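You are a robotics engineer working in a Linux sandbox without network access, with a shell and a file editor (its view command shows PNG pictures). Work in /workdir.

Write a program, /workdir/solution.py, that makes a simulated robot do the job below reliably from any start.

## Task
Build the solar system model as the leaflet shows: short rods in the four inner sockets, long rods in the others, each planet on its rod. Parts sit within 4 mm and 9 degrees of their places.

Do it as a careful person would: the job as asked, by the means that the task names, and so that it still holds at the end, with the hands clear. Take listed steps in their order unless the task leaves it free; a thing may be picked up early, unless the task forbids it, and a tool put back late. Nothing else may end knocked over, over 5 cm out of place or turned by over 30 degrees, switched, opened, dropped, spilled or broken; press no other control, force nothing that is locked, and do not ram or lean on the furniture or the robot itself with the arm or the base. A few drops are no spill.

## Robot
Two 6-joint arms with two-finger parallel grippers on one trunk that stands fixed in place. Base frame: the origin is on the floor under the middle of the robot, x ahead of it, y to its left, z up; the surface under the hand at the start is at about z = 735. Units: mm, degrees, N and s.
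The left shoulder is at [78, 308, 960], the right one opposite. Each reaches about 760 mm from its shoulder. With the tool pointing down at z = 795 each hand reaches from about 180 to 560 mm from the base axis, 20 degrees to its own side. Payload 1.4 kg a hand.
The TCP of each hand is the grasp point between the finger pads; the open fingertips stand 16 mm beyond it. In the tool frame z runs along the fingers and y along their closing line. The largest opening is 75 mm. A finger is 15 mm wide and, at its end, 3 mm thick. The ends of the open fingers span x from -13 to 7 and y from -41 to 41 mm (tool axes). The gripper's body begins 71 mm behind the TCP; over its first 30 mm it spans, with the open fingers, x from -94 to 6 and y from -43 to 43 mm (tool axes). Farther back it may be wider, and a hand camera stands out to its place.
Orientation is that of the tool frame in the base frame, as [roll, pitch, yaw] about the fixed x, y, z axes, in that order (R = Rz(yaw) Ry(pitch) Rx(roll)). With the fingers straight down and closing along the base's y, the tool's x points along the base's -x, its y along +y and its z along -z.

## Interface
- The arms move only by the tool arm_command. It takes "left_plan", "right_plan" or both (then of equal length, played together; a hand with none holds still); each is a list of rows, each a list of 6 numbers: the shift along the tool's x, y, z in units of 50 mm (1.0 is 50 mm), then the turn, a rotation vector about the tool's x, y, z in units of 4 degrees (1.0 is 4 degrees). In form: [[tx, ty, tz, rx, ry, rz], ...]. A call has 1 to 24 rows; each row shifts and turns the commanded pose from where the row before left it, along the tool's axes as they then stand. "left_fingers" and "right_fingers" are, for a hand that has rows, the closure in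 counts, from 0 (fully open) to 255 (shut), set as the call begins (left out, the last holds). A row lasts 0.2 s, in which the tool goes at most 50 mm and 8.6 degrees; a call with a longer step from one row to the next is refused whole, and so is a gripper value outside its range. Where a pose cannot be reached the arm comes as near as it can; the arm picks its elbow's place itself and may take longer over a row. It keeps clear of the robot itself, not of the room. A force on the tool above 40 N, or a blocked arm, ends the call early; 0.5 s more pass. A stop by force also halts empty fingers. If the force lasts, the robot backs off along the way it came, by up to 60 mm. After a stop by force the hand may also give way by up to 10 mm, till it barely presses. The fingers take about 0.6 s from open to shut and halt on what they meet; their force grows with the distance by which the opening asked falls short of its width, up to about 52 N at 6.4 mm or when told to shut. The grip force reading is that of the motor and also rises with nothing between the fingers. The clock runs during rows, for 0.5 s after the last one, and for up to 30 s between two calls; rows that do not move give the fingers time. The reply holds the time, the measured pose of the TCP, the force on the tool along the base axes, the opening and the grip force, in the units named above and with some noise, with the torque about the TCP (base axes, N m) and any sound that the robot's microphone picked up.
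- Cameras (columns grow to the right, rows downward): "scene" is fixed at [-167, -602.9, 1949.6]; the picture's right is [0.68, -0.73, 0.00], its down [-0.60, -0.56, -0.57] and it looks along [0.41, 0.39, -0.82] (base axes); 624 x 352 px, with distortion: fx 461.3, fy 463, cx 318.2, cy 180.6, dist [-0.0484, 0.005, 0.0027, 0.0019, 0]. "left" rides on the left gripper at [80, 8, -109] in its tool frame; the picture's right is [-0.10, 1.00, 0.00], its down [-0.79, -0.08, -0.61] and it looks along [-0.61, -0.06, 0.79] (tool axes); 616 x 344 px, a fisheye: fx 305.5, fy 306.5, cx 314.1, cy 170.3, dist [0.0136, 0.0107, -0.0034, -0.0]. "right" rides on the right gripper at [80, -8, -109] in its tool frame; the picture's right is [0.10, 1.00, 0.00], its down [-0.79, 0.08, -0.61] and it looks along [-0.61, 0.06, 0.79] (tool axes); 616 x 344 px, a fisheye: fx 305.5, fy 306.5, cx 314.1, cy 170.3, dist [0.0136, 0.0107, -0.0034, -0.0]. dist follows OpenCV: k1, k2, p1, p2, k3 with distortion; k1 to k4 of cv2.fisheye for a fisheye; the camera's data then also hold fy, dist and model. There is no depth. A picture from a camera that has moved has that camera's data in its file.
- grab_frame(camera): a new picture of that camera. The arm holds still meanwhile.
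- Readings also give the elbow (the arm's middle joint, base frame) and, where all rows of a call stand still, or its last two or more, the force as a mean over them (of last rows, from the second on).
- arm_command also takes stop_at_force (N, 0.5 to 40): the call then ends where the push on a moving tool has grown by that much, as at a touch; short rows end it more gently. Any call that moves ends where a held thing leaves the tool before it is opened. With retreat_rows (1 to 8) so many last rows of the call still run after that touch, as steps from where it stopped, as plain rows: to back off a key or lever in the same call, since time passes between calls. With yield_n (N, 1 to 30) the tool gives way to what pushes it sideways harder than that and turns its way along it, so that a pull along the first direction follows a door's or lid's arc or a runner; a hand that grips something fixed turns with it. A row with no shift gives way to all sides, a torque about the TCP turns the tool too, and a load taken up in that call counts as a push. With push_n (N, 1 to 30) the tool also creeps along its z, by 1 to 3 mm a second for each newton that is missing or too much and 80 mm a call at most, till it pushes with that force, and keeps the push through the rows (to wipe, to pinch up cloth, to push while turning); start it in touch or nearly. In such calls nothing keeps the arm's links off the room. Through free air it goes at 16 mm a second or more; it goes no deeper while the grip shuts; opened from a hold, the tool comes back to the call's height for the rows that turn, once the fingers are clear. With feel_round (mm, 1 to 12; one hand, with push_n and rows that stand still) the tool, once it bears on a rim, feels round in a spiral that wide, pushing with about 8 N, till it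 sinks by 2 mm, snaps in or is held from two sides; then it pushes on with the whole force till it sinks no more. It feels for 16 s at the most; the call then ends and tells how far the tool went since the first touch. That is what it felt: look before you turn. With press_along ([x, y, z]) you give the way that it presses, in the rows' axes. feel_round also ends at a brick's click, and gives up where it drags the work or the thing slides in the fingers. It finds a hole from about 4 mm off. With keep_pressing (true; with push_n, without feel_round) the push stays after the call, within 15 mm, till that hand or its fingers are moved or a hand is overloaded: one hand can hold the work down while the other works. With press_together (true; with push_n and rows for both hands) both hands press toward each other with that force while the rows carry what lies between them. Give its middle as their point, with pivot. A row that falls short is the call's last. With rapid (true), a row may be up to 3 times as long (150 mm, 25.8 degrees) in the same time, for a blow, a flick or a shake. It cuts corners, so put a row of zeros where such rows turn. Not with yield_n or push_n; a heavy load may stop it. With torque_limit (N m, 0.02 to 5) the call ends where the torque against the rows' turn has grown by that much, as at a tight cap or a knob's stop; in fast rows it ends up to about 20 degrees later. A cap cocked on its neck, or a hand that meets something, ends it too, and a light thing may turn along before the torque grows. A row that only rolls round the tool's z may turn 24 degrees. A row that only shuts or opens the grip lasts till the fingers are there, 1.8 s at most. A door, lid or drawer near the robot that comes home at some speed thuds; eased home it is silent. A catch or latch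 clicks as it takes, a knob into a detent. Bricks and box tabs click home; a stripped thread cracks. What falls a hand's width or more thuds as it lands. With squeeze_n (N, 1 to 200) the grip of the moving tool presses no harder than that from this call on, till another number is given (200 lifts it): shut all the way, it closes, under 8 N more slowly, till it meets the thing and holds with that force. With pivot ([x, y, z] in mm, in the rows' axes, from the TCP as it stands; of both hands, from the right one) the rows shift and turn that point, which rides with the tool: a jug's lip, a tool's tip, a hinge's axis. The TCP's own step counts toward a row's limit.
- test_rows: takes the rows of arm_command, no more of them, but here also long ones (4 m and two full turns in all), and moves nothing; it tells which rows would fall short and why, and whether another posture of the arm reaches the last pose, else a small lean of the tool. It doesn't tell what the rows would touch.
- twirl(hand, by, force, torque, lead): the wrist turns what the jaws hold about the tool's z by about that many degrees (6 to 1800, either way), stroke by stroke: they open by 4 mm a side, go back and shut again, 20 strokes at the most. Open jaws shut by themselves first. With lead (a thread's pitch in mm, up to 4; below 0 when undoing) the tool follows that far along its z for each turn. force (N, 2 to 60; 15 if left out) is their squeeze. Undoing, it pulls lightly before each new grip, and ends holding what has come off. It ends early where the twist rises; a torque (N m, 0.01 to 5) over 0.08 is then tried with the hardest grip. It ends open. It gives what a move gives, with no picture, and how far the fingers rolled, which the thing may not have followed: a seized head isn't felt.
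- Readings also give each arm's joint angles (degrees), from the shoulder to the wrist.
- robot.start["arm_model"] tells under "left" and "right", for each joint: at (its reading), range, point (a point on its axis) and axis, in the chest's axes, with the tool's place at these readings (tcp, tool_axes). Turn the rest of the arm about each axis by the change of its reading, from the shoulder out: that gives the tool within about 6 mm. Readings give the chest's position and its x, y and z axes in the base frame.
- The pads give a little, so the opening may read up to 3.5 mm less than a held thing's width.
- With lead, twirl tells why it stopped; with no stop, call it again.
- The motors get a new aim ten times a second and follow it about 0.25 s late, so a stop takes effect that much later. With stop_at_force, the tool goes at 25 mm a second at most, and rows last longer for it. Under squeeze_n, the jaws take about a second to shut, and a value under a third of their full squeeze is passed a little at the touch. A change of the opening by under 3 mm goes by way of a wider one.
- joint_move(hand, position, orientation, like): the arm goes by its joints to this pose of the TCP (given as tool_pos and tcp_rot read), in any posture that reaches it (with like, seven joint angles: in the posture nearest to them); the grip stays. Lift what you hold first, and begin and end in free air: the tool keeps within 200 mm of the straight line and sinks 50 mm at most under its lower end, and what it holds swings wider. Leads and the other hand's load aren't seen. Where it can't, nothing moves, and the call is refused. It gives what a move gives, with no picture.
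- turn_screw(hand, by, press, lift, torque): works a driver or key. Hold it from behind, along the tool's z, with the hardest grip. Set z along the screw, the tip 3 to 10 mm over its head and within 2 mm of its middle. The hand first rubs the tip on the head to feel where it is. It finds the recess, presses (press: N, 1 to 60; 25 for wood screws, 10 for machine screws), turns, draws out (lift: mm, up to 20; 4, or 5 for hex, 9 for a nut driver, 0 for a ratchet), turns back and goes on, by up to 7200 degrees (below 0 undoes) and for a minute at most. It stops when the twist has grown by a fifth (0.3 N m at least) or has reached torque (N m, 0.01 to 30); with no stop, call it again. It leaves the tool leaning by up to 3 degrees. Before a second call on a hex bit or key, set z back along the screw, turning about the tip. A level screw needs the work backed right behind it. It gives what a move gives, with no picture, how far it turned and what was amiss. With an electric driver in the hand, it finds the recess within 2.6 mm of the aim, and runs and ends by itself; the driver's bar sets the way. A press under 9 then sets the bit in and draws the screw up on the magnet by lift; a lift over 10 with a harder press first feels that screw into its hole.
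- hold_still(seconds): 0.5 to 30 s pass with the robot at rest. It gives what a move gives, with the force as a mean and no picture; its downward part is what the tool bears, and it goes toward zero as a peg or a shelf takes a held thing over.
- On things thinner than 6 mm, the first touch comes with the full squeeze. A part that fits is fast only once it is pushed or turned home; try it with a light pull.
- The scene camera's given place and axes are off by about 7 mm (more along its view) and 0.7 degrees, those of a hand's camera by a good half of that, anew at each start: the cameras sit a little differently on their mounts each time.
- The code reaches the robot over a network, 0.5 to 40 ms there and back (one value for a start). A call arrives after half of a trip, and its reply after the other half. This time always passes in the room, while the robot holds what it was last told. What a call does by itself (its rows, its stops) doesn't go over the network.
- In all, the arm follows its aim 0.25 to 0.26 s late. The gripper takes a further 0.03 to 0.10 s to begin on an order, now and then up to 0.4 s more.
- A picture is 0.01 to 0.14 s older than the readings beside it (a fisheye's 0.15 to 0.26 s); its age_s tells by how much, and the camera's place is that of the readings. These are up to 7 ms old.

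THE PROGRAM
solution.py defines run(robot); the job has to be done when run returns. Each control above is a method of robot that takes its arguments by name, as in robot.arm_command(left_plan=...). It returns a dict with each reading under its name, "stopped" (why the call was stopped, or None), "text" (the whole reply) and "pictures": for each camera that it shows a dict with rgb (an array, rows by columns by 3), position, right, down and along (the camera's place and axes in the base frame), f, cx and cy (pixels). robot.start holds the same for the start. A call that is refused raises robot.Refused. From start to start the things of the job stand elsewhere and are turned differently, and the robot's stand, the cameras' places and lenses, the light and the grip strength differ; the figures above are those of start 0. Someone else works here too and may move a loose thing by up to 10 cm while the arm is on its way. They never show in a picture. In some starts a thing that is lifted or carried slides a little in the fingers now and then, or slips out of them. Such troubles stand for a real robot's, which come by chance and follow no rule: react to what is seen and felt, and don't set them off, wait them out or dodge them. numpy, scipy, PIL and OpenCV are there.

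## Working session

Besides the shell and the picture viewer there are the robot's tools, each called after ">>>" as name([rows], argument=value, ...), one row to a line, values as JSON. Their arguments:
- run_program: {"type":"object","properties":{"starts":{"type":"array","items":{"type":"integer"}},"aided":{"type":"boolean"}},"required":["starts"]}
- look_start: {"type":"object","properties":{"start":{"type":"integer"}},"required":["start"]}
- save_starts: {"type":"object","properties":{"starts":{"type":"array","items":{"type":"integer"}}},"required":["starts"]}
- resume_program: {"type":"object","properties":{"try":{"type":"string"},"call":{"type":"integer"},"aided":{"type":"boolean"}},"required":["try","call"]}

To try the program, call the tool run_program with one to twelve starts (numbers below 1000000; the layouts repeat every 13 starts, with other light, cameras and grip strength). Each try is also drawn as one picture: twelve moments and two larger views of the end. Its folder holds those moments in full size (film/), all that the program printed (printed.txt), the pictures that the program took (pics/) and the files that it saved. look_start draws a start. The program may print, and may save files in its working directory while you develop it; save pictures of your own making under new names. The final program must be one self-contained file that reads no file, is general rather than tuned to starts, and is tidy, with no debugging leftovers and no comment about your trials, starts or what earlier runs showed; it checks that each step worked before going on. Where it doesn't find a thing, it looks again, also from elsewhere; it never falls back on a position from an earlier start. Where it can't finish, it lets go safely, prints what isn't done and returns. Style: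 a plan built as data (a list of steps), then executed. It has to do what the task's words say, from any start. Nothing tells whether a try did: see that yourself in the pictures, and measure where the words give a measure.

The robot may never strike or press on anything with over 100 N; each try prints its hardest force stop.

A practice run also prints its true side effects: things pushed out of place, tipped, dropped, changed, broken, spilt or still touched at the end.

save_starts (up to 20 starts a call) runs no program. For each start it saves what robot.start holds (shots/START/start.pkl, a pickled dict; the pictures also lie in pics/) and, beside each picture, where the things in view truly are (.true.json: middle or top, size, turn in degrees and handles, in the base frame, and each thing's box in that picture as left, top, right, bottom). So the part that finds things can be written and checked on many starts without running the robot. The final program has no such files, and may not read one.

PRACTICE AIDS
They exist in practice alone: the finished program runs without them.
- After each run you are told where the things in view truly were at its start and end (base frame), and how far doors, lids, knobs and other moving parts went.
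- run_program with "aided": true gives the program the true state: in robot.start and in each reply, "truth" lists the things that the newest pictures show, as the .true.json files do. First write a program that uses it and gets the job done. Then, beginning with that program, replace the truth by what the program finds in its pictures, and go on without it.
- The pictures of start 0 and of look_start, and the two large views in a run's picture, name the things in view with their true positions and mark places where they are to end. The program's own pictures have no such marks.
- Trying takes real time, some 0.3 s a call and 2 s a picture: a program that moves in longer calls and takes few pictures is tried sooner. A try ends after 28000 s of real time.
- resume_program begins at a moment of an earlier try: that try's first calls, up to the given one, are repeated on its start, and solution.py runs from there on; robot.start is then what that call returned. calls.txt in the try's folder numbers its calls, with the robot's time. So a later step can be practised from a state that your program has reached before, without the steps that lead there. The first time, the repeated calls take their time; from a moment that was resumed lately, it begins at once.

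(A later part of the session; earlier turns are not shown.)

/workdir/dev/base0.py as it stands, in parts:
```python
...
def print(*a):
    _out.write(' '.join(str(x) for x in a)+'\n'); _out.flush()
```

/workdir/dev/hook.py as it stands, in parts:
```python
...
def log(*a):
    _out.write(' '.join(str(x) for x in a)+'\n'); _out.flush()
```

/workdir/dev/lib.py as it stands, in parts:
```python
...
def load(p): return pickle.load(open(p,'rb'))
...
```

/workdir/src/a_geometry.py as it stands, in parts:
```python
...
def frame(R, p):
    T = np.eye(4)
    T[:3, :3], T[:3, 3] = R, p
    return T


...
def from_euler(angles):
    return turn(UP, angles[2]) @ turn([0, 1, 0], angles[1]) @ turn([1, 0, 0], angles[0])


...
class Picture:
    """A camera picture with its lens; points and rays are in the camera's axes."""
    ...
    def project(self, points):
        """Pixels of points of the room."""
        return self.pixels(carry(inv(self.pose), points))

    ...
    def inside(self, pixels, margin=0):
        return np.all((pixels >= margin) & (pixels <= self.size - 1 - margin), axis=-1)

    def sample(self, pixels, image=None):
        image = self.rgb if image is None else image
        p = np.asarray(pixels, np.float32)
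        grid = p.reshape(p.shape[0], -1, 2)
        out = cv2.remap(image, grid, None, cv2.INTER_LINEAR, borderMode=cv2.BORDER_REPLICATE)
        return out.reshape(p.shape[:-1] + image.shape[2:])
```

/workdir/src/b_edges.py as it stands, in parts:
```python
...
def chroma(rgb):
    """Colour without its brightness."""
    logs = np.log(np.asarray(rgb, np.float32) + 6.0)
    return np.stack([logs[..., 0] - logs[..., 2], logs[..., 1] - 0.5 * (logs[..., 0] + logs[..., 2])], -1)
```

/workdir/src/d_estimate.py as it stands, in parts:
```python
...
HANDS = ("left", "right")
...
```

View /workdir/v/m.png

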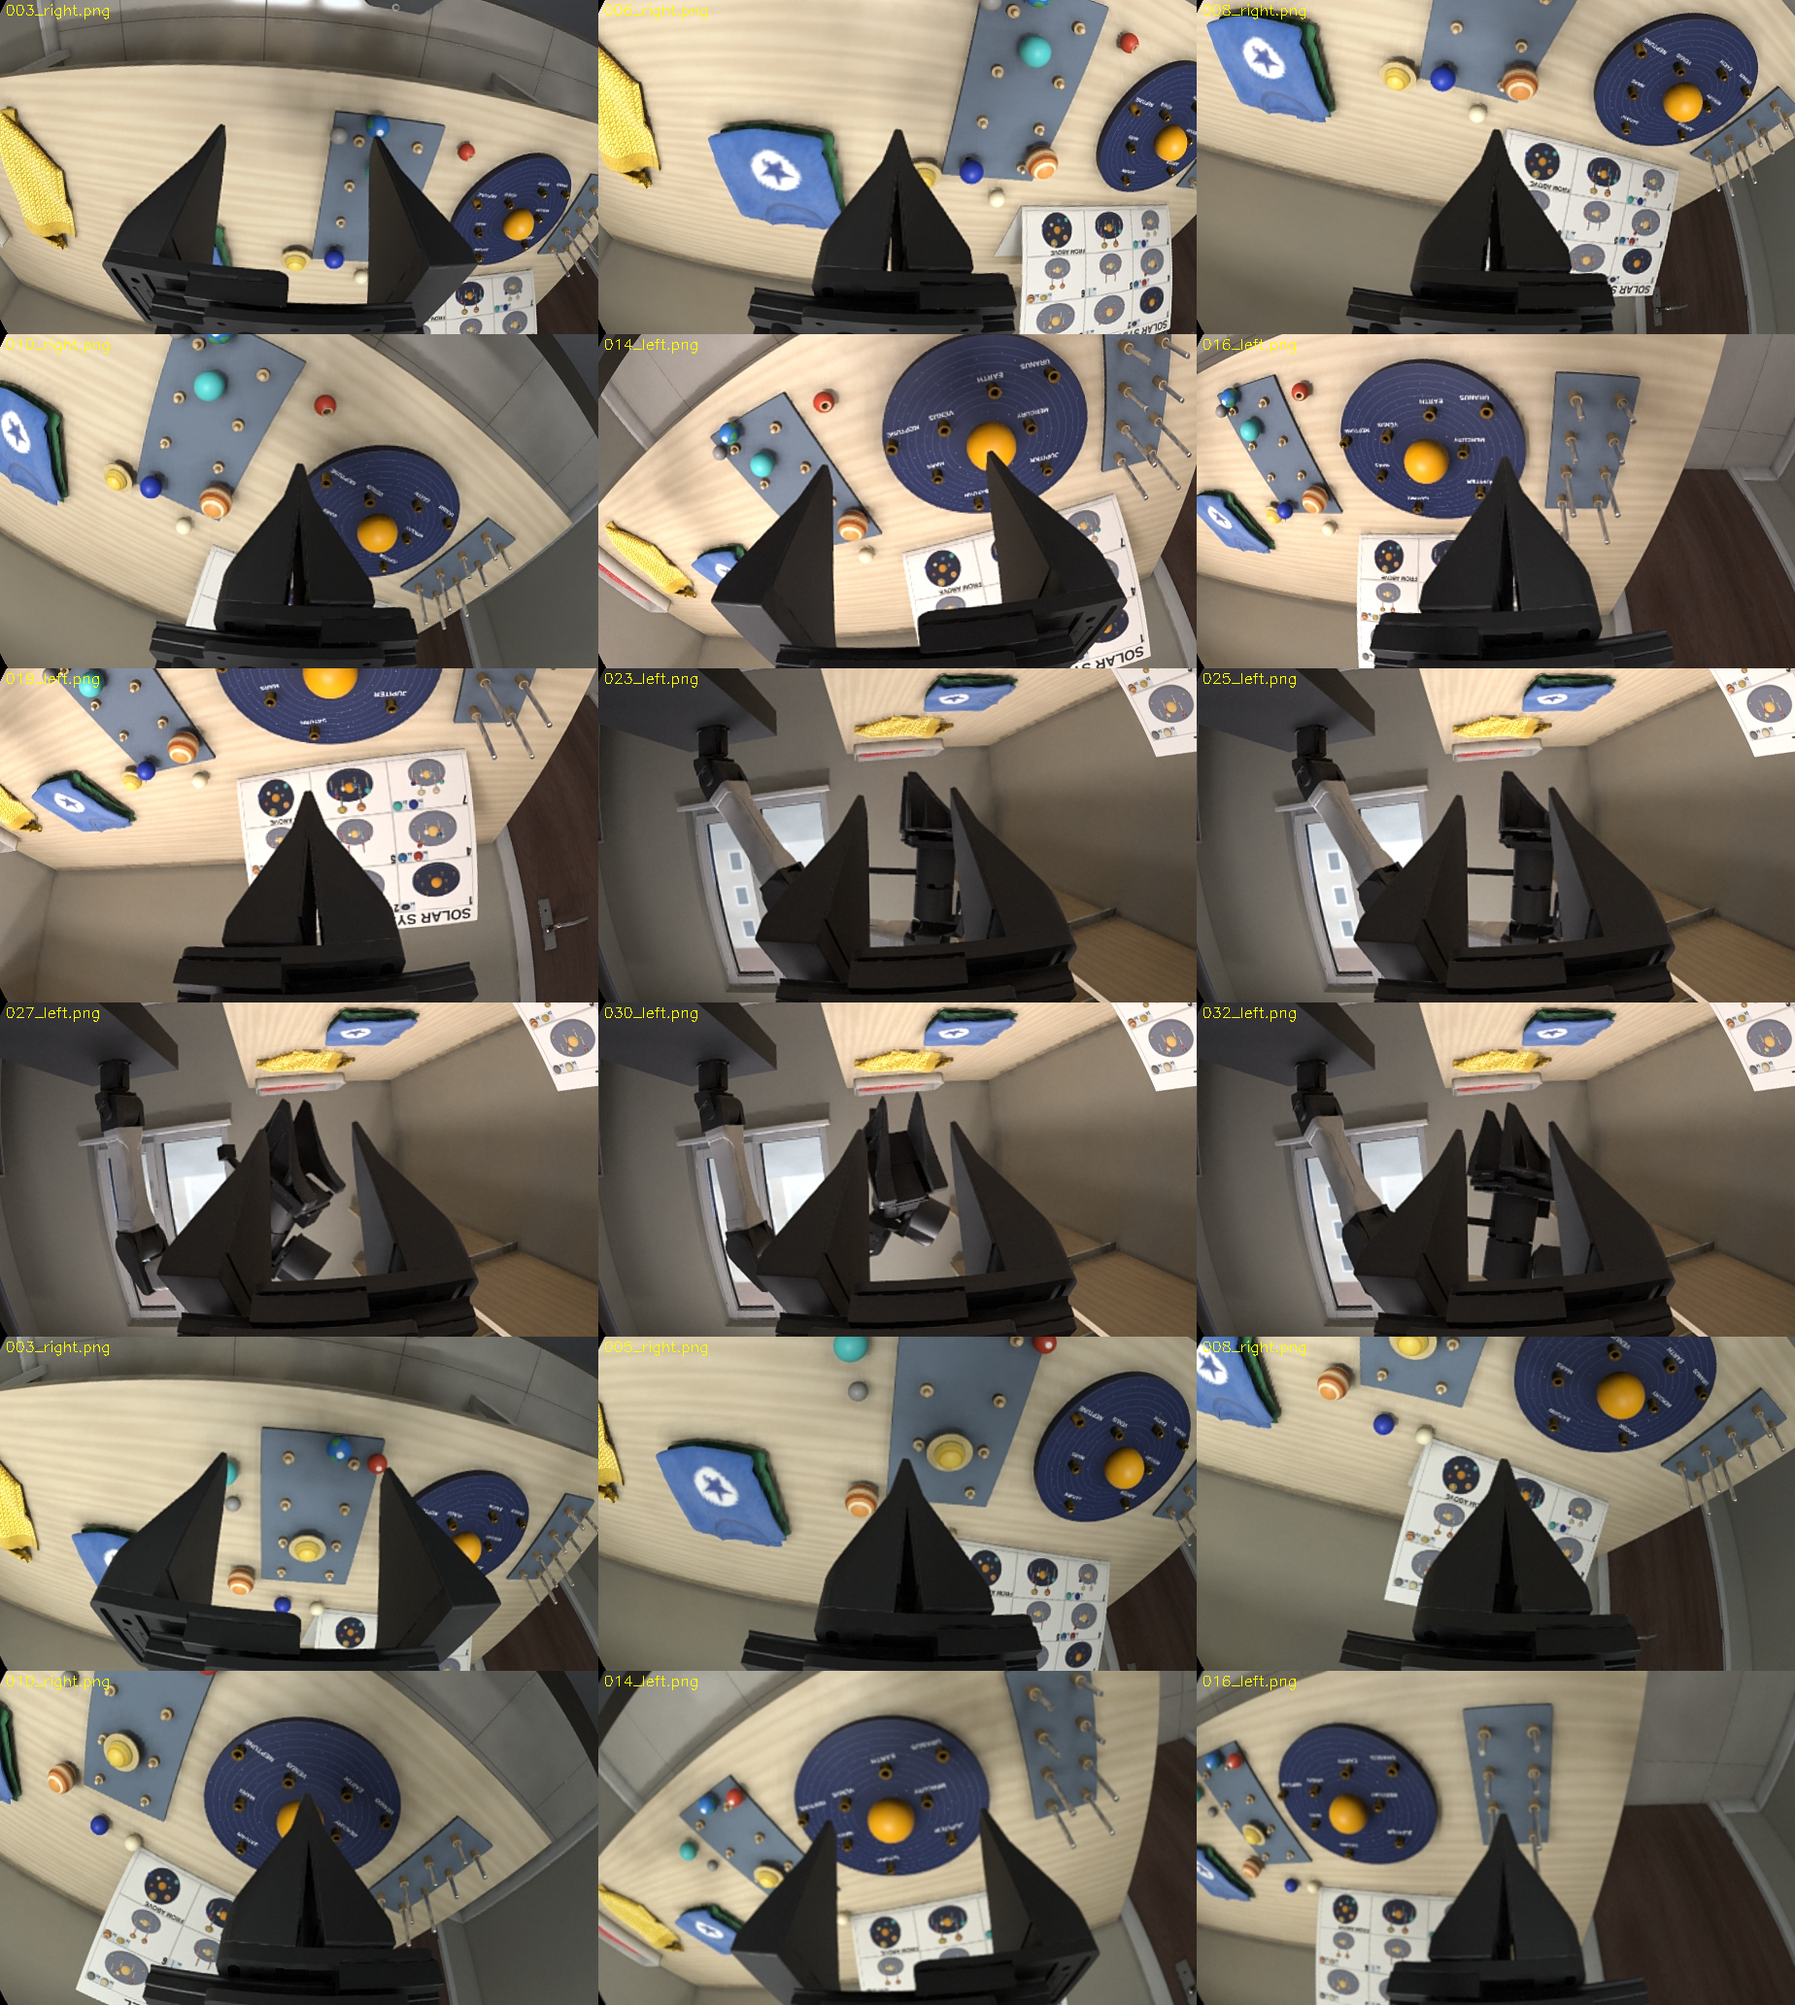

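>>> run_program(starts=[13,15,16,18,19,20,21,22,23,24,25], aided=true)

```text
start 13: the program ran to its end; ended at 18 s after 16 calls; force stops 0; side effects: none; picture: runs/008_start13/film.png
truly, at the start (base frame, mm): solar system base middle [468.0, -73.0, 766.0], turned -87.0 degrees; short rod middle [363.0, 181.0, 773.0], turned -86.0 degrees; small grey planet middle [384.0, -384.0, 754.0], turned -58.0 degrees; short rod middle [367.0, 121.0, 773.0], turned -86.0 degrees; cream planet middle [481.0, -335.0, 766.0], turned -94.0 degrees; short rod middle [422.0, 185.0, 773.0], turned -86.0 degrees; blue and green planet middle [297.0, -435.0, 758.0], turned -39.0 degrees; short rod middle [427.0, 125.0, 773.0], turned -86.0 degrees; red planet middle [335.0, -355.0, 756.0], turned 4.0 degrees; long rod middle [482.0, 189.0, 790.0], turned -86.0 degrees; striped orange planet middle [598.0, -189.0, 760.0], turned -19.0 degrees; long rod middle [487.0, 129.0, 790.0], turned -86.0 degrees; ringed yellow planet middle [486.0, -444.0, 762.0], turned 90.0 degrees; long rod middle [542.0, 194.0, 790.0], turned -86.0 degrees; teal planet middle [282.0, -241.0, 753.0], turned 5.0 degrees; long rod middle [546.0, 134.0, 790.0], turned -86.0 degrees
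truly, at the end (base frame, mm): solar system base middle [468.0, -73.0, 766.0], turned -87.0 degrees; short rod middle [363.0, 181.0, 773.0], turned -86.0 degrees; small grey planet middle [384.0, -384.0, 754.0], turned -58.0 degrees; short rod middle [367.0, 121.0, 773.0], turned -86.0 degrees; cream planet middle [481.0, -335.0, 766.0], turned -94.0 degrees; short rod middle [422.0, 185.0, 773.0], turned -86.0 degrees; blue and green planet middle [297.0, -435.0, 758.0], turned -39.0 degrees; short rod middle [427.0, 125.0, 773.0], turned -86.0 degrees; red planet middle [335.0, -355.0, 756.0], turned 4.0 degrees; long rod middle [482.0, 189.0, 790.0], turned -86.0 degrees; striped orange planet middle [598.0, -189.0, 760.0], turned -19.0 degrees; long rod middle [487.0, 129.0, 790.0], turned -86.0 degrees; ringed yellow planet middle [486.0, -444.0, 762.0], turned 90.0 degrees; long rod middle [542.0, 194.0, 790.0], turned -86.0 degrees; teal planet middle [282.0, -241.0, 753.0], turned 5.0 degrees; long rod middle [546.0, 134.0, 790.0], turned -86.0 degrees

start 15: the program ran to its end; ended at 20 s after 16 calls; force stops 0; side effects: none; picture: runs/008_start15/film.png
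truly, at the start (base frame, mm): solar system base middle [464.0, 70.0, 766.0], turned -95.0 degrees; short rod middle [372.0, 348.0, 773.0], turned -97.0 degrees; small grey planet middle [343.0, -299.0, 754.0], turned 41.0 degrees; short rod middle [365.0, 288.0, 773.0], turned -97.0 degrees; cream planet middle [647.0, -233.0, 750.0], turned -51.0 degrees; short rod middle [432.0, 340.0, 773.0], turned -97.0 degrees; blue and green planet middle [361.0, -216.0, 758.0], turned 127.0 degrees; short rod middle [425.0, 281.0, 773.0], turned -97.0 degrees; red planet middle [323.0, -120.0, 748.0], turned -81.0 degrees; long rod middle [491.0, 333.0, 790.0], turned -97.0 degrees; striped orange planet middle [545.0, -146.0, 768.0], turned 75.0 degrees; long rod middle [484.0, 274.0, 790.0], turned -97.0 degrees; ringed yellow planet middle [535.0, -339.0, 754.0], turned 45.0 degrees; long rod middle [551.0, 326.0, 790.0], turned -97.0 degrees; teal planet middle [397.0, -155.0, 761.0], turned -151.0 degrees; long rod middle [544.0, 266.0, 790.0], turned -97.0 degrees
truly, at the end (base frame, mm): solar system base middle [464.0, 70.0, 766.0], turned -95.0 degrees; short rod middle [372.0, 348.0, 773.0], turned -97.0 degrees; small grey planet middle [343.0, -299.0, 754.0], turned 41.0 degrees; short rod middle [365.0, 288.0, 773.0], turned -97.0 degrees; cream planet middle [647.0, -233.0, 750.0], turned -51.0 degrees; short rod middle [432.0, 340.0, 773.0], turned -97.0 degrees; blue and green planet middle [361.0, -216.0, 758.0], turned 127.0 degrees; short rod middle [425.0, 281.0, 773.0], turned -97.0 degrees; red planet middle [323.0, -120.0, 748.0], turned -81.0 degrees; long rod middle [491.0, 333.0, 790.0], turned -97.0 degrees; striped orange planet middle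 [545.0, -146.0, 768.0], turned 75.0 degrees; long rod middle [484.0, 274.0, 790.0], turned -97.0 degrees; ringed yellow planet middle [535.0, -339.0, 754.0], turned 45.0 degrees; long rod middle [551.0, 326.0, 790.0], turned -97.0 degrees; teal planet middle [397.0, -155.0, 761.0], turned -151.0 degrees; long rod middle [544.0, 266.0, 790.0], turned -97.0 degrees

start 16: the program ran to its end; ended at 19 s after 16 calls; force stops 0; side effects: none; picture: runs/008_start16/film.png
truly, at the start (base frame, mm): solar system base middle [474.0, 104.0, 766.0], turned -90.0 degrees; short rod middle [362.0, 400.0, 773.0], turned -91.0 degrees; small grey planet middle [277.0, -1.0, 746.0], turned -135.0 degrees; short rod middle [360.0, 340.0, 773.0], turned -91.0 degrees; cream planet middle [537.0, -300.0, 750.0], turned -107.0 degrees; short rod middle [422.0, 398.0, 773.0], turned -91.0 degrees; blue and green planet middle [280.0, -170.0, 750.0], turned -171.0 degrees; short rod middle [420.0, 338.0, 773.0], turned -91.0 degrees; red planet middle [336.0, -181.0, 756.0], turned -148.0 degrees; long rod middle [482.0, 397.0, 790.0], turned -91.0 degrees; striped orange planet middle [628.0, -228.0, 760.0], turned -164.0 degrees; long rod middle [480.0, 337.0, 790.0], turned -91.0 degrees; ringed yellow planet middle [463.0, -107.0, 763.0], turned 12.0 degrees; long rod middle [542.0, 396.0, 790.0], turned -91.0 degrees; teal planet middle [376.0, -349.0, 753.0], turned 125.0 degrees; long rod middle [540.0, 336.0, 790.0], turned -91.0 degrees
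truly, at the end (base frame, mm): solar system base middle [474.0, 104.0, 766.0], turned -90.0 degrees; short rod middle [362.0, 400.0, 773.0], turned -91.0 degrees; small grey planet middle [277.0, -1.0, 746.0], turned -135.0 degrees; short rod middle [360.0, 340.0, 773.0], turned -91.0 degrees; cream planet middle [537.0, -300.0, 750.0], turned -107.0 degrees; short rod middle [422.0, 398.0, 773.0], turned -91.0 degrees; blue and green planet middle [280.0, -170.0, 750.0], turned -171.0 degrees; short rod middle [420.0, 338.0, 773.0], turned -91.0 degrees; red planet middle [336.0, -181.0, 756.0], turned -148.0 degrees; long rod middle [482.0, 397.0, 790.0], turned -91.0 degrees; striped orange planet middle [628.0, -228.0, 760.0], turned -164.0 degrees; long rod middle [480.0, 337.0, 790.0], turned -91.0 degrees; ringed yellow planet middle [463.0, -107.0, 763.0], turned 12.0 degrees; long rod middle [542.0, 396.0, 790.0], turned -91.0 degrees; teal planet middle [376.0, -349.0, 753.0], turned 125.0 degrees; long rod middle [540.0, 336.0, 790.0], turned -91.0 degrees

start 18: the program ran to its end; ended at 20 s after 16 calls; force stops 0; side effects: none; picture: runs/008_start18/film.png
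truly, at the start (base frame, mm): solar system base middle [374.0, -17.0, 766.0], turned -91.0 degrees; short rod middle [301.0, 242.0, 773.0], turned -91.0 degrees; small grey planet middle [282.0, -437.0, 746.0], turned 73.0 degrees; short rod middle [301.0, 182.0, 773.0], turned -91.0 degrees; cream planet middle [415.0, -252.0, 758.0], turned -170.0 degrees; short rod middle [361.0, 241.0, 773.0], turned -91.0 degrees; blue and green planet middle [251.0, -348.0, 758.0], turned -19.0 degrees; short rod middle [361.0, 181.0, 773.0], turned -91.0 degrees; red planet middle [230.0, -257.0, 748.0], turned 142.0 degrees; long rod middle [421.0, 241.0, 790.0], turned -91.0 degrees; striped orange planet middle [509.0, -277.0, 776.0], turned -90.0 degrees; long rod middle [421.0, 181.0, 790.0], turned -91.0 degrees; ringed yellow planet middle [494.0, -445.0, 754.0], turned 169.0 degrees; long rod middle [481.0, 240.0, 790.0], turned -91.0 degrees; teal planet middle [337.0, -258.0, 761.0], turned 6.0 degrees; long rod middle [481.0, 180.0, 790.0], turned -91.0 degrees
truly, at the end (base frame, mm): solar system base middle [374.0, -17.0, 766.0], turned -91.0 degrees; short rod middle [301.0, 242.0, 773.0], turned -91.0 degrees; small grey planet middle [282.0, -437.0, 746.0], turned 73.0 degrees; short rod middle [301.0, 182.0, 773.0], turned -91.0 degrees; cream planet middle [415.0, -252.0, 758.0], turned -170.0 degrees; short rod middle [361.0, 241.0, 773.0], turned -91.0 degrees; blue and green planet middle [251.0, -348.0, 758.0], turned -19.0 degrees; short rod middle [361.0, 181.0, 773.0], turned -91.0 degrees; red planet middle [230.0, -257.0, 748.0], turned 142.0 degrees; long rod middle [421.0, 241.0, 790.0], turned -91.0 degrees; striped orange planet middle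 [509.0, -277.0, 776.0], turned -90.0 degrees; long rod middle [421.0, 181.0, 790.0], turned -91.0 degrees; ringed yellow planet middle [494.0, -445.0, 754.0], turned 169.0 degrees; long rod middle [481.0, 240.0, 790.0], turned -91.0 degrees; teal planet middle [337.0, -258.0, 761.0], turned 6.0 degrees; long rod middle [481.0, 180.0, 790.0], turned -91.0 degrees

start 19: the program ran to its end; ended at 20 s after 16 calls; force stops 0; side effects: none; picture: runs/008_start19/film.png
truly, at the start (base frame, mm): solar system base middle [363.0, 22.0, 766.0], turned -91.0 degrees; short rod middle [254.0, 294.0, 773.0], turned -95.0 degrees; small grey planet middle [223.0, -379.0, 746.0], turned 52.0 degrees; short rod middle [249.0, 234.0, 773.0], turned -95.0 degrees; cream planet middle [385.0, -196.0, 758.0], turned -86.0 degrees; short rod middle [314.0, 289.0, 773.0], turned -95.0 degrees; blue and green planet middle [216.0, -293.0, 758.0], turned 140.0 degrees; short rod middle [309.0, 229.0, 773.0], turned -95.0 degrees; red planet middle [174.0, -238.0, 748.0], turned 161.0 degrees; long rod middle [373.0, 284.0, 790.0], turned -95.0 degrees; striped orange planet middle [512.0, -391.0, 760.0], turned 135.0 degrees; long rod middle [368.0, 224.0, 790.0], turned -95.0 degrees; ringed yellow planet middle [387.0, -389.0, 754.0], turned -65.0 degrees; long rod middle [433.0, 279.0, 790.0], turned -95.0 degrees; teal planet middle [259.0, -223.0, 761.0], turned 28.0 degrees; long rod middle [428.0, 219.0, 790.0], turned -95.0 degrees
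truly, at the end (base frame, mm): solar system base middle [363.0, 22.0, 766.0], turned -91.0 degrees; short rod middle [254.0, 294.0, 773.0], turned -95.0 degrees; small grey planet middle [223.0, -379.0, 746.0], turned 52.0 degrees; short rod middle [249.0, 234.0, 773.0], turned -95.0 degrees; cream planet middle [385.0, -196.0, 758.0], turned -86.0 degrees; short rod middle [314.0, 289.0, 773.0], turned -95.0 degrees; blue and green planet middle [216.0, -293.0, 758.0], turned 140.0 degrees; short rod middle [309.0, 229.0, 773.0], turned -95.0 degrees; red planet middle [174.0, -238.0, 748.0], turned 161.0 degrees; long rod middle [373.0, 284.0, 790.0], turned -95.0 degrees; striped orange planet middle [512.0, -391.0, 760.0], turned 135.0 degrees; long rod middle [368.0, 224.0, 790.0], turned -95.0 degrees; ringed yellow planet middle [387.0, -389.0, 754.0], turned -65.0 degrees; long rod middle [433.0, 279.0, 790.0], turned -95.0 degrees; teal planet middle [259.0, -223.0, 761.0], turned 28.0 degrees; long rod middle [428.0, 219.0, 790.0], turned -95.0 degrees

start 20: the program ran to its end; ended at 20 s after 16 calls; force stops 0; side effects: none; picture: runs/008_start20/film.png
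truly, at the start (base frame, mm): solar system base middle [411.0, 51.0, 766.0], turned -91.0 degrees; short rod middle [319.0, 359.0, 773.0], turned -96.0 degrees; small grey planet middle [278.0, -353.0, 746.0], turned -32.0 degrees; short rod middle [313.0, 299.0, 773.0], turned -96.0 degrees; cream planet middle [560.0, -236.0, 750.0], turned -106.0 degrees; short rod middle [379.0, 353.0, 773.0], turned -96.0 degrees; blue and green planet middle [219.0, -297.0, 750.0], turned -176.0 degrees; short rod middle [373.0, 293.0, 773.0], turned -96.0 degrees; red planet middle [259.0, -175.0, 756.0], turned -55.0 degrees; long rod middle [438.0, 347.0, 790.0], turned -96.0 degrees; striped orange planet middle [472.0, -156.0, 768.0], turned 47.0 degrees; long rod middle [432.0, 287.0, 790.0], turned -96.0 degrees; ringed yellow planet middle [433.0, -263.0, 770.0], turned -90.0 degrees; long rod middle [498.0, 341.0, 790.0], turned -96.0 degrees; teal planet middle [338.0, -152.0, 761.0], turned -169.0 degrees; long rod middle [492.0, 281.0, 790.0], turned -96.0 degrees
truly, at the end (base frame, mm): solar system base middle [411.0, 51.0, 766.0], turned -91.0 degrees; short rod middle [319.0, 359.0, 773.0], turned -96.0 degrees; small grey planet middle [278.0, -353.0, 746.0], turned -32.0 degrees; short rod middle [313.0, 299.0, 773.0], turned -96.0 degrees; cream planet middle [560.0, -236.0, 750.0], turned -106.0 degrees; short rod middle [379.0, 353.0, 773.0], turned -96.0 degrees; blue and green planet middle [219.0, -297.0, 750.0], turned -176.0 degrees; short rod middle [373.0, 293.0, 773.0], turned -96.0 degrees; red planet middle [259.0, -175.0, 756.0], turned -55.0 degrees; long rod middle [438.0, 347.0, 790.0], turned -96.0 degrees; striped orange planet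 middle [472.0, -156.0, 768.0], turned 47.0 degrees; long rod middle [432.0, 287.0, 790.0], turned -96.0 degrees; ringed yellow planet middle [433.0, -263.0, 770.0], turned -90.0 degrees; long rod middle [498.0, 341.0, 790.0], turned -96.0 degrees; teal planet middle [338.0, -152.0, 761.0], turned -169.0 degrees; long rod middle [492.0, 281.0, 790.0], turned -96.0 degrees

start 21: the program ran to its end; ended at 19 s after 16 calls; force stops 0; side effects: none; picture: runs/008_start21/film.png
truly, at the start (base frame, mm): solar system base middle [406.0, 79.0, 766.0], turned -93.0 degrees; short rod middle [316.0, 342.0, 773.0], turned -89.0 degrees; small grey planet middle [309.0, -222.0, 754.0], turned 30.0 degrees; short rod middle [317.0, 282.0, 773.0], turned -89.0 degrees; cream planet middle [564.0, -257.0, 750.0], turned 72.0 degrees; short rod middle [376.0, 343.0, 773.0], turned -89.0 degrees; blue and green planet middle [258.0, -270.0, 758.0], turned 107.0 degrees; short rod middle [377.0, 283.0, 773.0], turned -89.0 degrees; red planet middle [232.0, -333.0, 748.0], turned -59.0 degrees; long rod middle [436.0, 344.0, 790.0], turned -89.0 degrees; striped orange planet middle [541.0, -152.0, 768.0], turned -178.0 degrees; long rod middle [437.0, 284.0, 790.0], turned -89.0 degrees; ringed yellow planet middle [542.0, -334.0, 754.0], turned -6.0 degrees; long rod middle [496.0, 346.0, 790.0], turned -89.0 degrees; teal planet middle [250.0, -120.0, 753.0], turned 129.0 degrees; long rod middle [497.0, 286.0, 790.0], turned -89.0 degrees
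truly, at the end (base frame, mm): solar system base middle [406.0, 79.0, 766.0], turned -93.0 degrees; short rod middle [316.0, 342.0, 773.0], turned -89.0 degrees; small grey planet middle [309.0, -222.0, 754.0], turned 30.0 degrees; short rod middle [317.0, 282.0, 773.0], turned -89.0 degrees; cream planet middle [564.0, -257.0, 750.0], turned 72.0 degrees; short rod middle [376.0, 343.0, 773.0], turned -89.0 degrees; blue and green planet middle [258.0, -270.0, 758.0], turned 107.0 degrees; short rod middle [377.0, 283.0, 773.0], turned -89.0 degrees; red planet middle [232.0, -333.0, 748.0], turned -59.0 degrees; long rod middle [436.0, 344.0, 790.0], turned -89.0 degrees; striped orange planet middle [541.0, -152.0, 768.0], turned -178.0 degrees; long rod middle [437.0, 284.0, 790.0], turned -89.0 degrees; ringed yellow planet middle [542.0, -334.0, 754.0], turned -6.0 degrees; long rod middle [496.0, 346.0, 790.0], turned -89.0 degrees; teal planet middle [250.0, -120.0, 753.0], turned 129.0 degrees; long rod middle [497.0, 286.0, 790.0], turned -89.0 degrees

start 22: the program ran to its end; ended at 20 s after 16 calls; force stops 0; side effects: none; picture: runs/008_start22/film.png
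truly, at the start (base frame, mm): solar system base middle [412.0, 37.0, 766.0], turned -90.0 degrees; short rod middle [309.0, 353.0, 773.0], turned -95.0 degrees; small grey planet middle [233.0, -258.0, 746.0], turned -129.0 degrees; short rod middle [304.0, 293.0, 773.0], turned -95.0 degrees; cream planet middle [523.0, -282.0, 758.0], turned 26.0 degrees; short rod middle [369.0, 348.0, 773.0], turned -95.0 degrees; blue and green planet middle [260.0, -320.0, 750.0], turned 78.0 degrees; short rod middle [364.0, 288.0, 773.0], turned -95.0 degrees; red planet middle [258.0, -204.0, 756.0], turned 140.0 degrees; long rod middle [429.0, 343.0, 790.0], turned -95.0 degrees; striped orange planet middle [509.0, -177.0, 776.0], turned -90.0 degrees; long rod middle [423.0, 283.0, 790.0], turned -95.0 degrees; ringed yellow planet middle [525.0, -356.0, 754.0], turned 13.0 degrees; long rod middle [488.0, 338.0, 790.0], turned -95.0 degrees; teal planet middle [354.0, -146.0, 761.0], turned -2.0 degrees; long rod middle [483.0, 278.0, 790.0], turned -95.0 degrees
truly, at the end (base frame, mm): solar system base middle [412.0, 37.0, 766.0], turned -90.0 degrees; short rod middle [309.0, 353.0, 773.0], turned -95.0 degrees; small grey planet middle [233.0, -258.0, 746.0], turned -129.0 degrees; short rod middle [304.0, 293.0, 773.0], turned -95.0 degrees; cream planet middle [523.0, -282.0, 758.0], turned 26.0 degrees; short rod middle [369.0, 348.0, 773.0], turned -95.0 degrees; blue and green planet middle [260.0, -320.0, 750.0], turned 78.0 degrees; short rod middle [364.0, 288.0, 773.0], turned -95.0 degrees; red planet middle [258.0, -204.0, 756.0], turned 140.0 degrees; long rod middle [429.0, 343.0, 790.0], turned -95.0 degrees; striped orange planet middle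 [509.0, -177.0, 776.0], turned -90.0 degrees; long rod middle [423.0, 283.0, 790.0], turned -95.0 degrees; ringed yellow planet middle [525.0, -356.0, 754.0], turned 13.0 degrees; long rod middle [488.0, 338.0, 790.0], turned -95.0 degrees; teal planet middle [354.0, -146.0, 761.0], turned -2.0 degrees; long rod middle [483.0, 278.0, 790.0], turned -95.0 degrees

start 23: the program ran to its end; ended at 20 s after 16 calls; force stops 0; side effects: none; picture: runs/008_start23/film.png
truly, at the start (base frame, mm): solar system base middle [409.0, -24.0, 766.0], turned -91.0 degrees; short rod middle [309.0, 253.0, 773.0], turned -94.0 degrees; small grey planet middle [322.0, -444.0, 746.0], turned 78.0 degrees; short rod middle [304.0, 194.0, 773.0], turned -94.0 degrees; cream planet middle [408.0, -214.0, 750.0], turned 67.0 degrees; short rod middle [368.0, 249.0, 773.0], turned -94.0 degrees; blue and green planet middle [255.0, -317.0, 758.0], turned -113.0 degrees; short rod middle [364.0, 189.0, 773.0], turned -94.0 degrees; red planet middle [227.0, -237.0, 748.0], turned -147.0 degrees; long rod middle [428.0, 244.0, 790.0], turned -94.0 degrees; striped orange planet middle [526.0, -300.0, 768.0], turned -179.0 degrees; long rod middle [424.0, 184.0, 790.0], turned -94.0 degrees; ringed yellow planet middle [455.0, -459.0, 754.0], turned 167.0 degrees; long rod middle [488.0, 240.0, 790.0], turned -94.0 degrees; teal planet middle [352.0, -301.0, 761.0], turned -137.0 degrees; long rod middle [483.0, 180.0, 790.0], turned -94.0 degrees
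truly, at the end (base frame, mm): solar system base middle [409.0, -24.0, 766.0], turned -91.0 degrees; short rod middle [309.0, 253.0, 773.0], turned -94.0 degrees; small grey planet middle [322.0, -444.0, 746.0], turned 78.0 degrees; short rod middle [304.0, 194.0, 773.0], turned -94.0 degrees; cream planet middle [408.0, -214.0, 750.0], turned 67.0 degrees; short rod middle [368.0, 249.0, 773.0], turned -94.0 degrees; blue and green planet middle [255.0, -317.0, 758.0], turned -113.0 degrees; short rod middle [364.0, 189.0, 773.0], turned -94.0 degrees; red planet middle [227.0, -237.0, 748.0], turned -147.0 degrees; long rod middle [428.0, 244.0, 790.0], turned -94.0 degrees; striped orange planet middle [526.0, -300.0, 768.0], turned -179.0 degrees; long rod middle [424.0, 184.0, 790.0], turned -94.0 degrees; ringed yellow planet middle [455.0, -459.0, 754.0], turned 167.0 degrees; long rod middle [488.0, 240.0, 790.0], turned -94.0 degrees; teal planet middle [352.0, -301.0, 761.0], turned -137.0 degrees; long rod middle [483.0, 180.0, 790.0], turned -94.0 degrees

start 24: the program ran to its end; ended at 20 s after 16 calls; force stops 0; side effects: none; picture: runs/008_start24/film.png
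truly, at the start (base frame, mm): solar system base middle [459.0, 20.0, 766.0], turned -87.0 degrees; short rod middle [373.0, 286.0, 773.0], turned -95.0 degrees; small grey planet middle [377.0, -285.0, 754.0], turned -95.0 degrees; short rod middle [368.0, 226.0, 773.0], turned -95.0 degrees; cream planet middle [543.0, -392.0, 750.0], turned 31.0 degrees; short rod middle [433.0, 281.0, 773.0], turned -95.0 degrees; blue and green planet middle [360.0, -175.0, 750.0], turned 5.0 degrees; short rod middle [428.0, 221.0, 773.0], turned -95.0 degrees; red planet middle [297.0, -396.0, 748.0], turned -100.0 degrees; long rod middle [493.0, 276.0, 790.0], turned -95.0 degrees; striped orange planet middle [559.0, -227.0, 776.0], turned -90.0 degrees; long rod middle [488.0, 216.0, 790.0], turned -95.0 degrees; ringed yellow planet middle [480.0, -275.0, 762.0], turned 31.0 degrees; long rod middle [552.0, 271.0, 790.0], turned -95.0 degrees; teal planet middle [362.0, -394.0, 753.0], turned -57.0 degrees; long rod middle [548.0, 212.0, 790.0], turned -95.0 degrees
truly, at the end (base frame, mm): solar system base middle [459.0, 20.0, 766.0], turned -87.0 degrees; short rod middle [373.0, 286.0, 773.0], turned -95.0 degrees; small grey planet middle [377.0, -285.0, 754.0], turned -95.0 degrees; short rod middle [368.0, 226.0, 773.0], turned -95.0 degrees; cream planet middle [543.0, -392.0, 750.0], turned 31.0 degrees; short rod middle [433.0, 281.0, 773.0], turned -95.0 degrees; blue and green planet middle [360.0, -175.0, 750.0], turned 5.0 degrees; short rod middle [428.0, 221.0, 773.0], turned -95.0 degrees; red planet middle [297.0, -396.0, 748.0], turned -100.0 degrees; long rod middle [493.0, 276.0, 790.0], turned -95.0 degrees; striped orange planet middle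 [559.0, -227.0, 776.0], turned -90.0 degrees; long rod middle [488.0, 216.0, 790.0], turned -95.0 degrees; ringed yellow planet middle [480.0, -275.0, 762.0], turned 31.0 degrees; long rod middle [552.0, 271.0, 790.0], turned -95.0 degrees; teal planet middle [362.0, -394.0, 753.0], turned -57.0 degrees; long rod middle [548.0, 212.0, 790.0], turned -95.0 degrees

start 25: the program ran to its end; ended at 20 s after 16 calls; force stops 0; side effects: none; picture: runs/008_start25/film.png
truly, at the start (base frame, mm): solar system base middle [416.0, 64.0, 766.0], turned -89.0 degrees; short rod middle [311.0, 332.0, 773.0], turned -94.0 degrees; small grey planet middle [237.0, -80.0, 746.0], turned -82.0 degrees; short rod middle [307.0, 272.0, 773.0], turned -94.0 degrees; cream planet middle [456.0, -254.0, 758.0], turned -179.0 degrees; short rod middle [371.0, 328.0, 773.0], turned -94.0 degrees; blue and green planet middle [246.0, -329.0, 750.0], turned -99.0 degrees; short rod middle [367.0, 268.0, 773.0], turned -94.0 degrees; red planet middle [292.0, -154.0, 756.0], turned -26.0 degrees; long rod middle [431.0, 324.0, 790.0], turned -94.0 degrees; striped orange planet middle [576.0, -106.0, 759.0], turned 142.0 degrees; long rod middle [427.0, 264.0, 790.0], turned -94.0 degrees; ringed yellow planet middle [531.0, -297.0, 762.0], turned -135.0 degrees; long rod middle [491.0, 320.0, 790.0], turned -94.0 degrees; teal planet middle [304.0, -248.0, 761.0], turned -169.0 degrees; long rod middle [486.0, 260.0, 790.0], turned -94.0 degrees
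truly, at the end (base frame, mm): solar system base middle [416.0, 64.0, 766.0], turned -89.0 degrees; short rod middle [311.0, 332.0, 773.0], turned -94.0 degrees; small grey planet middle [237.0, -80.0, 746.0], turned -82.0 degrees; short rod middle [307.0, 272.0, 773.0], turned -94.0 degrees; cream planet middle [456.0, -254.0, 758.0], turned -179.0 degrees; short rod middle [371.0, 328.0, 773.0], turned -94.0 degrees; blue and green planet middle [246.0, -329.0, 750.0], turned -99.0 degrees; short rod middle [367.0, 268.0, 773.0], turned -94.0 degrees; red planet middle [292.0, -154.0, 756.0], turned -26.0 degrees; long rod middle [431.0, 324.0, 790.0], turned -94.0 degrees; striped orange planet middle [576.0, -106.0, 759.0], turned 142.0 degrees; long rod middle [427.0, 264.0, 790.0], turned -94.0 degrees; ringed yellow planet middle [531.0, -297.0, 762.0], turned -135.0 degrees; long rod middle [491.0, 320.0, 790.0], turned -94.0 degrees; teal planet middle [304.0, -248.0, 761.0], turned -169.0 degrees; long rod middle [486.0, 260.0, 790.0], turned -94.0 degrees
```

```bash
cd /workdir; cat >> dev/lib.py <<'E'
SURVEYS=sorted(glob.glob('/workdir/runs/00[78]_start*/log.pkl'),key=lambda f:int(f.split('start')[1].split('/')[0])%13)
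def readpose(r,h): return frame(from_euler(r[h+'_tcp_rot']),r[h+'_tool_pos'])
TN={'small grey':'Mercury','cream':'Venus','blue and green':'Earth','red':'Mars','striped orange':'Jupiter','ringed yellow':'Saturn','teal':'Uranus','dark blue':'Neptune'}
def tname(t): return TN.get(t['name'].replace(' planet',''),t['name'])
E
cat > dev/c1.py <<'E'
from lib import *
acc={}; ims=[]
for f in SURVEYS:
    L=load(f)
    for h in HANDS:
        ws=[]; cur={}
        for e in L['log']:
            if e['hand']!=h or e['tag']=='shape': continue
            p=Picture(e['pic']); g=np.mgrid[300:700:8.,-600:350:8.]; px=p.project(np.stack([g[0],g[1],g[0]*0+735],-1).reshape(-1,3)); px=px[p.inside(px)]
            c=p.sample(px); c=c[c.sum(1)>np.percentile(c.sum(1),50)]; w=np.median(c,0); ws.append(w)
        w=np.median(ws,0); print(f[14:25],h,w,chroma(w),np.array(ws)[:,1])
L=load(SURVEYS[1]); 
for t in L['log'][-1]['truth']: print(t)
E
python3 dev/c1.py
```

```text
008_start13 left [149.35 138.09 118.47] [0.22 0.04] [129.89 138.09 144.85]
008_start13 right [139.42 129.79 108.67] [0.24 0.05] [124.1  131.19 133.89 128.4 ]
007_start1/ left [245.93 218.   187.32] [0.26 0.01] [218.   214.19 224.44]
007_start1/ right [212.77 193.95 168.46] [0.23 0.02] [193.28 204.84 186.76 194.62]
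008_start15 left [165.15 152.03 121.81] [0.29 0.07] [143.11 153.29 152.03]
008_start15 right [158.49 138.18 107.16] [0.37 0.06] [137.69 150.5  138.67 137.21]
008_start16 left [151.15 137.9  111.23] [0.29 0.06] [137.9  126.46 140.5 ]
008_start16 right [137.4  123.49  98.6 ] [0.32 0.06] [123.88 123.1  124.57 115.2 ]
007_start4/ left [196.31 181.55 151.45] [0.25 0.05] [187.43 173.2  181.55]
007_start4/ right [176.45 164.2  141.27] [0.21 0.04] [167.41 161.   159.33 168.64]
008_start18 left [163.6  144.94 113.59] [0.35 0.06] [166.   144.94 143.2 ]
008_start18 right [175.24 154.76 124.55] [0.33 0.04] [135.61 157.75 155.04 154.47]
008_start19 left [168.02 149.28 120.36] [0.32 0.05] [149.28 143.36 155.15]
008_start19 right [180.77 162.86 127.54] [0.34 0.07] [142.57 154.43 176.75 171.29]
008_start20 left [178.87 160.02 130.86] [0.3  0.04] [160.02 158.51 184.06]
008_start20 right [184.4  161.89 133.31] [0.31 0.03] [160.77 163.   163.67 153.08]
008_start21 left [155.31 136.69 112.33] [0.31 0.03] [143.45 134.68 136.69]
008_start21 right [145.47 120.89  95.01] [0.41 0.03] [114.86 124.79 117.   130.84]
008_start22 left [171.5  151.61 120.18] [0.34 0.05] [151.61 129.75 151.62]
008_start22 right [179.49 158.21 125.2 ] [0.35 0.05] [146.18 164.66 168.96 151.77]
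008_start23 left [165.62 145.93 119.  ] [0.32 0.04] [133.11 145.93 154.77]
008_start23 right [149.9  133.1  108.09] [0.31 0.04] [119.18 141.03 145.61 125.18]
008_start24 left [170.47 148.19 114.34] [0.38 0.06] [144.88 148.19 151.1 ]
008_start24 right [170.84 144.8  108.46] [0.44 0.06] [141.17 145.16 144.44 151.54]
008_start25 left [202.43 180.27 153.11] [0.27 0.02] [168.5  180.27 187.81]
008_start25 right [195.44 176.24 144.12] [0.29 0.05] [174.25 174.88 178.66 177.6 ]
{'name': 'solar system base', 'centre': [501.0, 130.0, 766.0], 'size': [280.0, 280.0, 62.0], 'yaw': -94.0, 'tilt': 0, 'foot_top_z': [735.0, 797.0]}
{'name': 'short rod', 'centre': [422.0, 392.0, 773.0], 'size': [8.0, 8.0, 60.0], 'yaw': -92.0, 'tilt': 0, 'foot_top_z': [743.0, 803.0]}
{'name': 'small grey planet', 'centre': [364.0, -242.0, 754.0], 'size': [24.0, 24.0, 22.0], 'yaw': 11.0, 'tilt': 0, 'foot_top_z': [743.0, 765.0]}
{'name': 'short rod', 'centre': [420.0, 332.0, 773.0], 'size': [8.0, 8.0, 60.0], 'yaw': -92.0, 'tilt': 0, 'foot_top_z': [743.0, 803.0]}
{'name': 'cream planet', 'centre': [678.0, -149.0, 750.0], 'size': [31.0, 31.0, 29.0], 'yaw': 117.0, 'tilt': 0, 'foot_top_z': [735.0, 764.0]}
{'name': 'short rod', 'centre': [482.0, 390.0, 773.0], 'size': [8.0, 8.0, 60.0], 'yaw': -92.0, 'tilt': 0, 'foot_top_z': [743.0, 803.0]}
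{'name': 'blue and green planet', 'centre': [345.0, -194.0, 758.0], 'size': [32.0, 32.0, 30.0], 'yaw': -71.0, 'tilt': 0, 'foot_top_z': [743.0, 773.0]}
{'name': 'short rod', 'centre': [480.0, 330.0, 773.0], 'size': [8.0, 8.0, 60.0], 'yaw': -92.0, 'tilt': 0, 'foot_top_z': [743.0, 803.0]}
{'name': 'red planet', 'centre': [372.0, -45.0, 747.0], 'size': [27.0, 27.0, 25.0], 'yaw': -19.0, 'tilt': 155, 'foot_top_z': [729.0, 766.0]}
{'name': 'long rod', 'centre': [542.0, 389.0, 790.0], 'size': [8.0, 8.0, 95.0], 'yaw': -92.0, 'tilt': 0, 'foot_top_z': [743.0, 838.0]}
{'name': 'striped orange planet', 'centre': [572.0, -113.0, 768.0], 'size': [50.0, 50.0, 49.0], 'yaw': 31.0, 'tilt': 0, 'foot_top_z': [743.0, 792.0]}
{'name': 'long rod', 'centre': [540.0, 329.0, 790.0], 'size': [8.0, 8.0, 95.0], 'yaw': -92.0, 'tilt': 0, 'foot_top_z': [743.0, 838.0]}
{'name': 'ringed yellow planet', 'centre': [631.0, -284.0, 754.0], 'size': [58.0, 58.0, 39.0], 'yaw': 77.0, 'tilt': 0, 'foot_top_z': [735.0, 774.0]}
{'name': 'long rod', 'centre': [602.0, 387.0, 790.0], 'size': [8.0, 8.0, 95.0], 'yaw': -92.0, 'tilt': 0, 'foot_top_z': [743.0, 838.0]}
{'name': 'teal planet', 'centre': [411.0, -180.0, 761.0], 'size': [37.0, 37.0, 36.0], 'yaw': -112.0, 'tilt': 0, 'foot_top_z': [743.0, 779.0]}
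{'name': 'long rod', 'centre': [600.0, 327.0, 790.0], 'size': [8.0, 8.0, 95.0], 'yaw': -92.0, 'tilt': 0, 'foot_top_z': [743.0, 838.0]}
```

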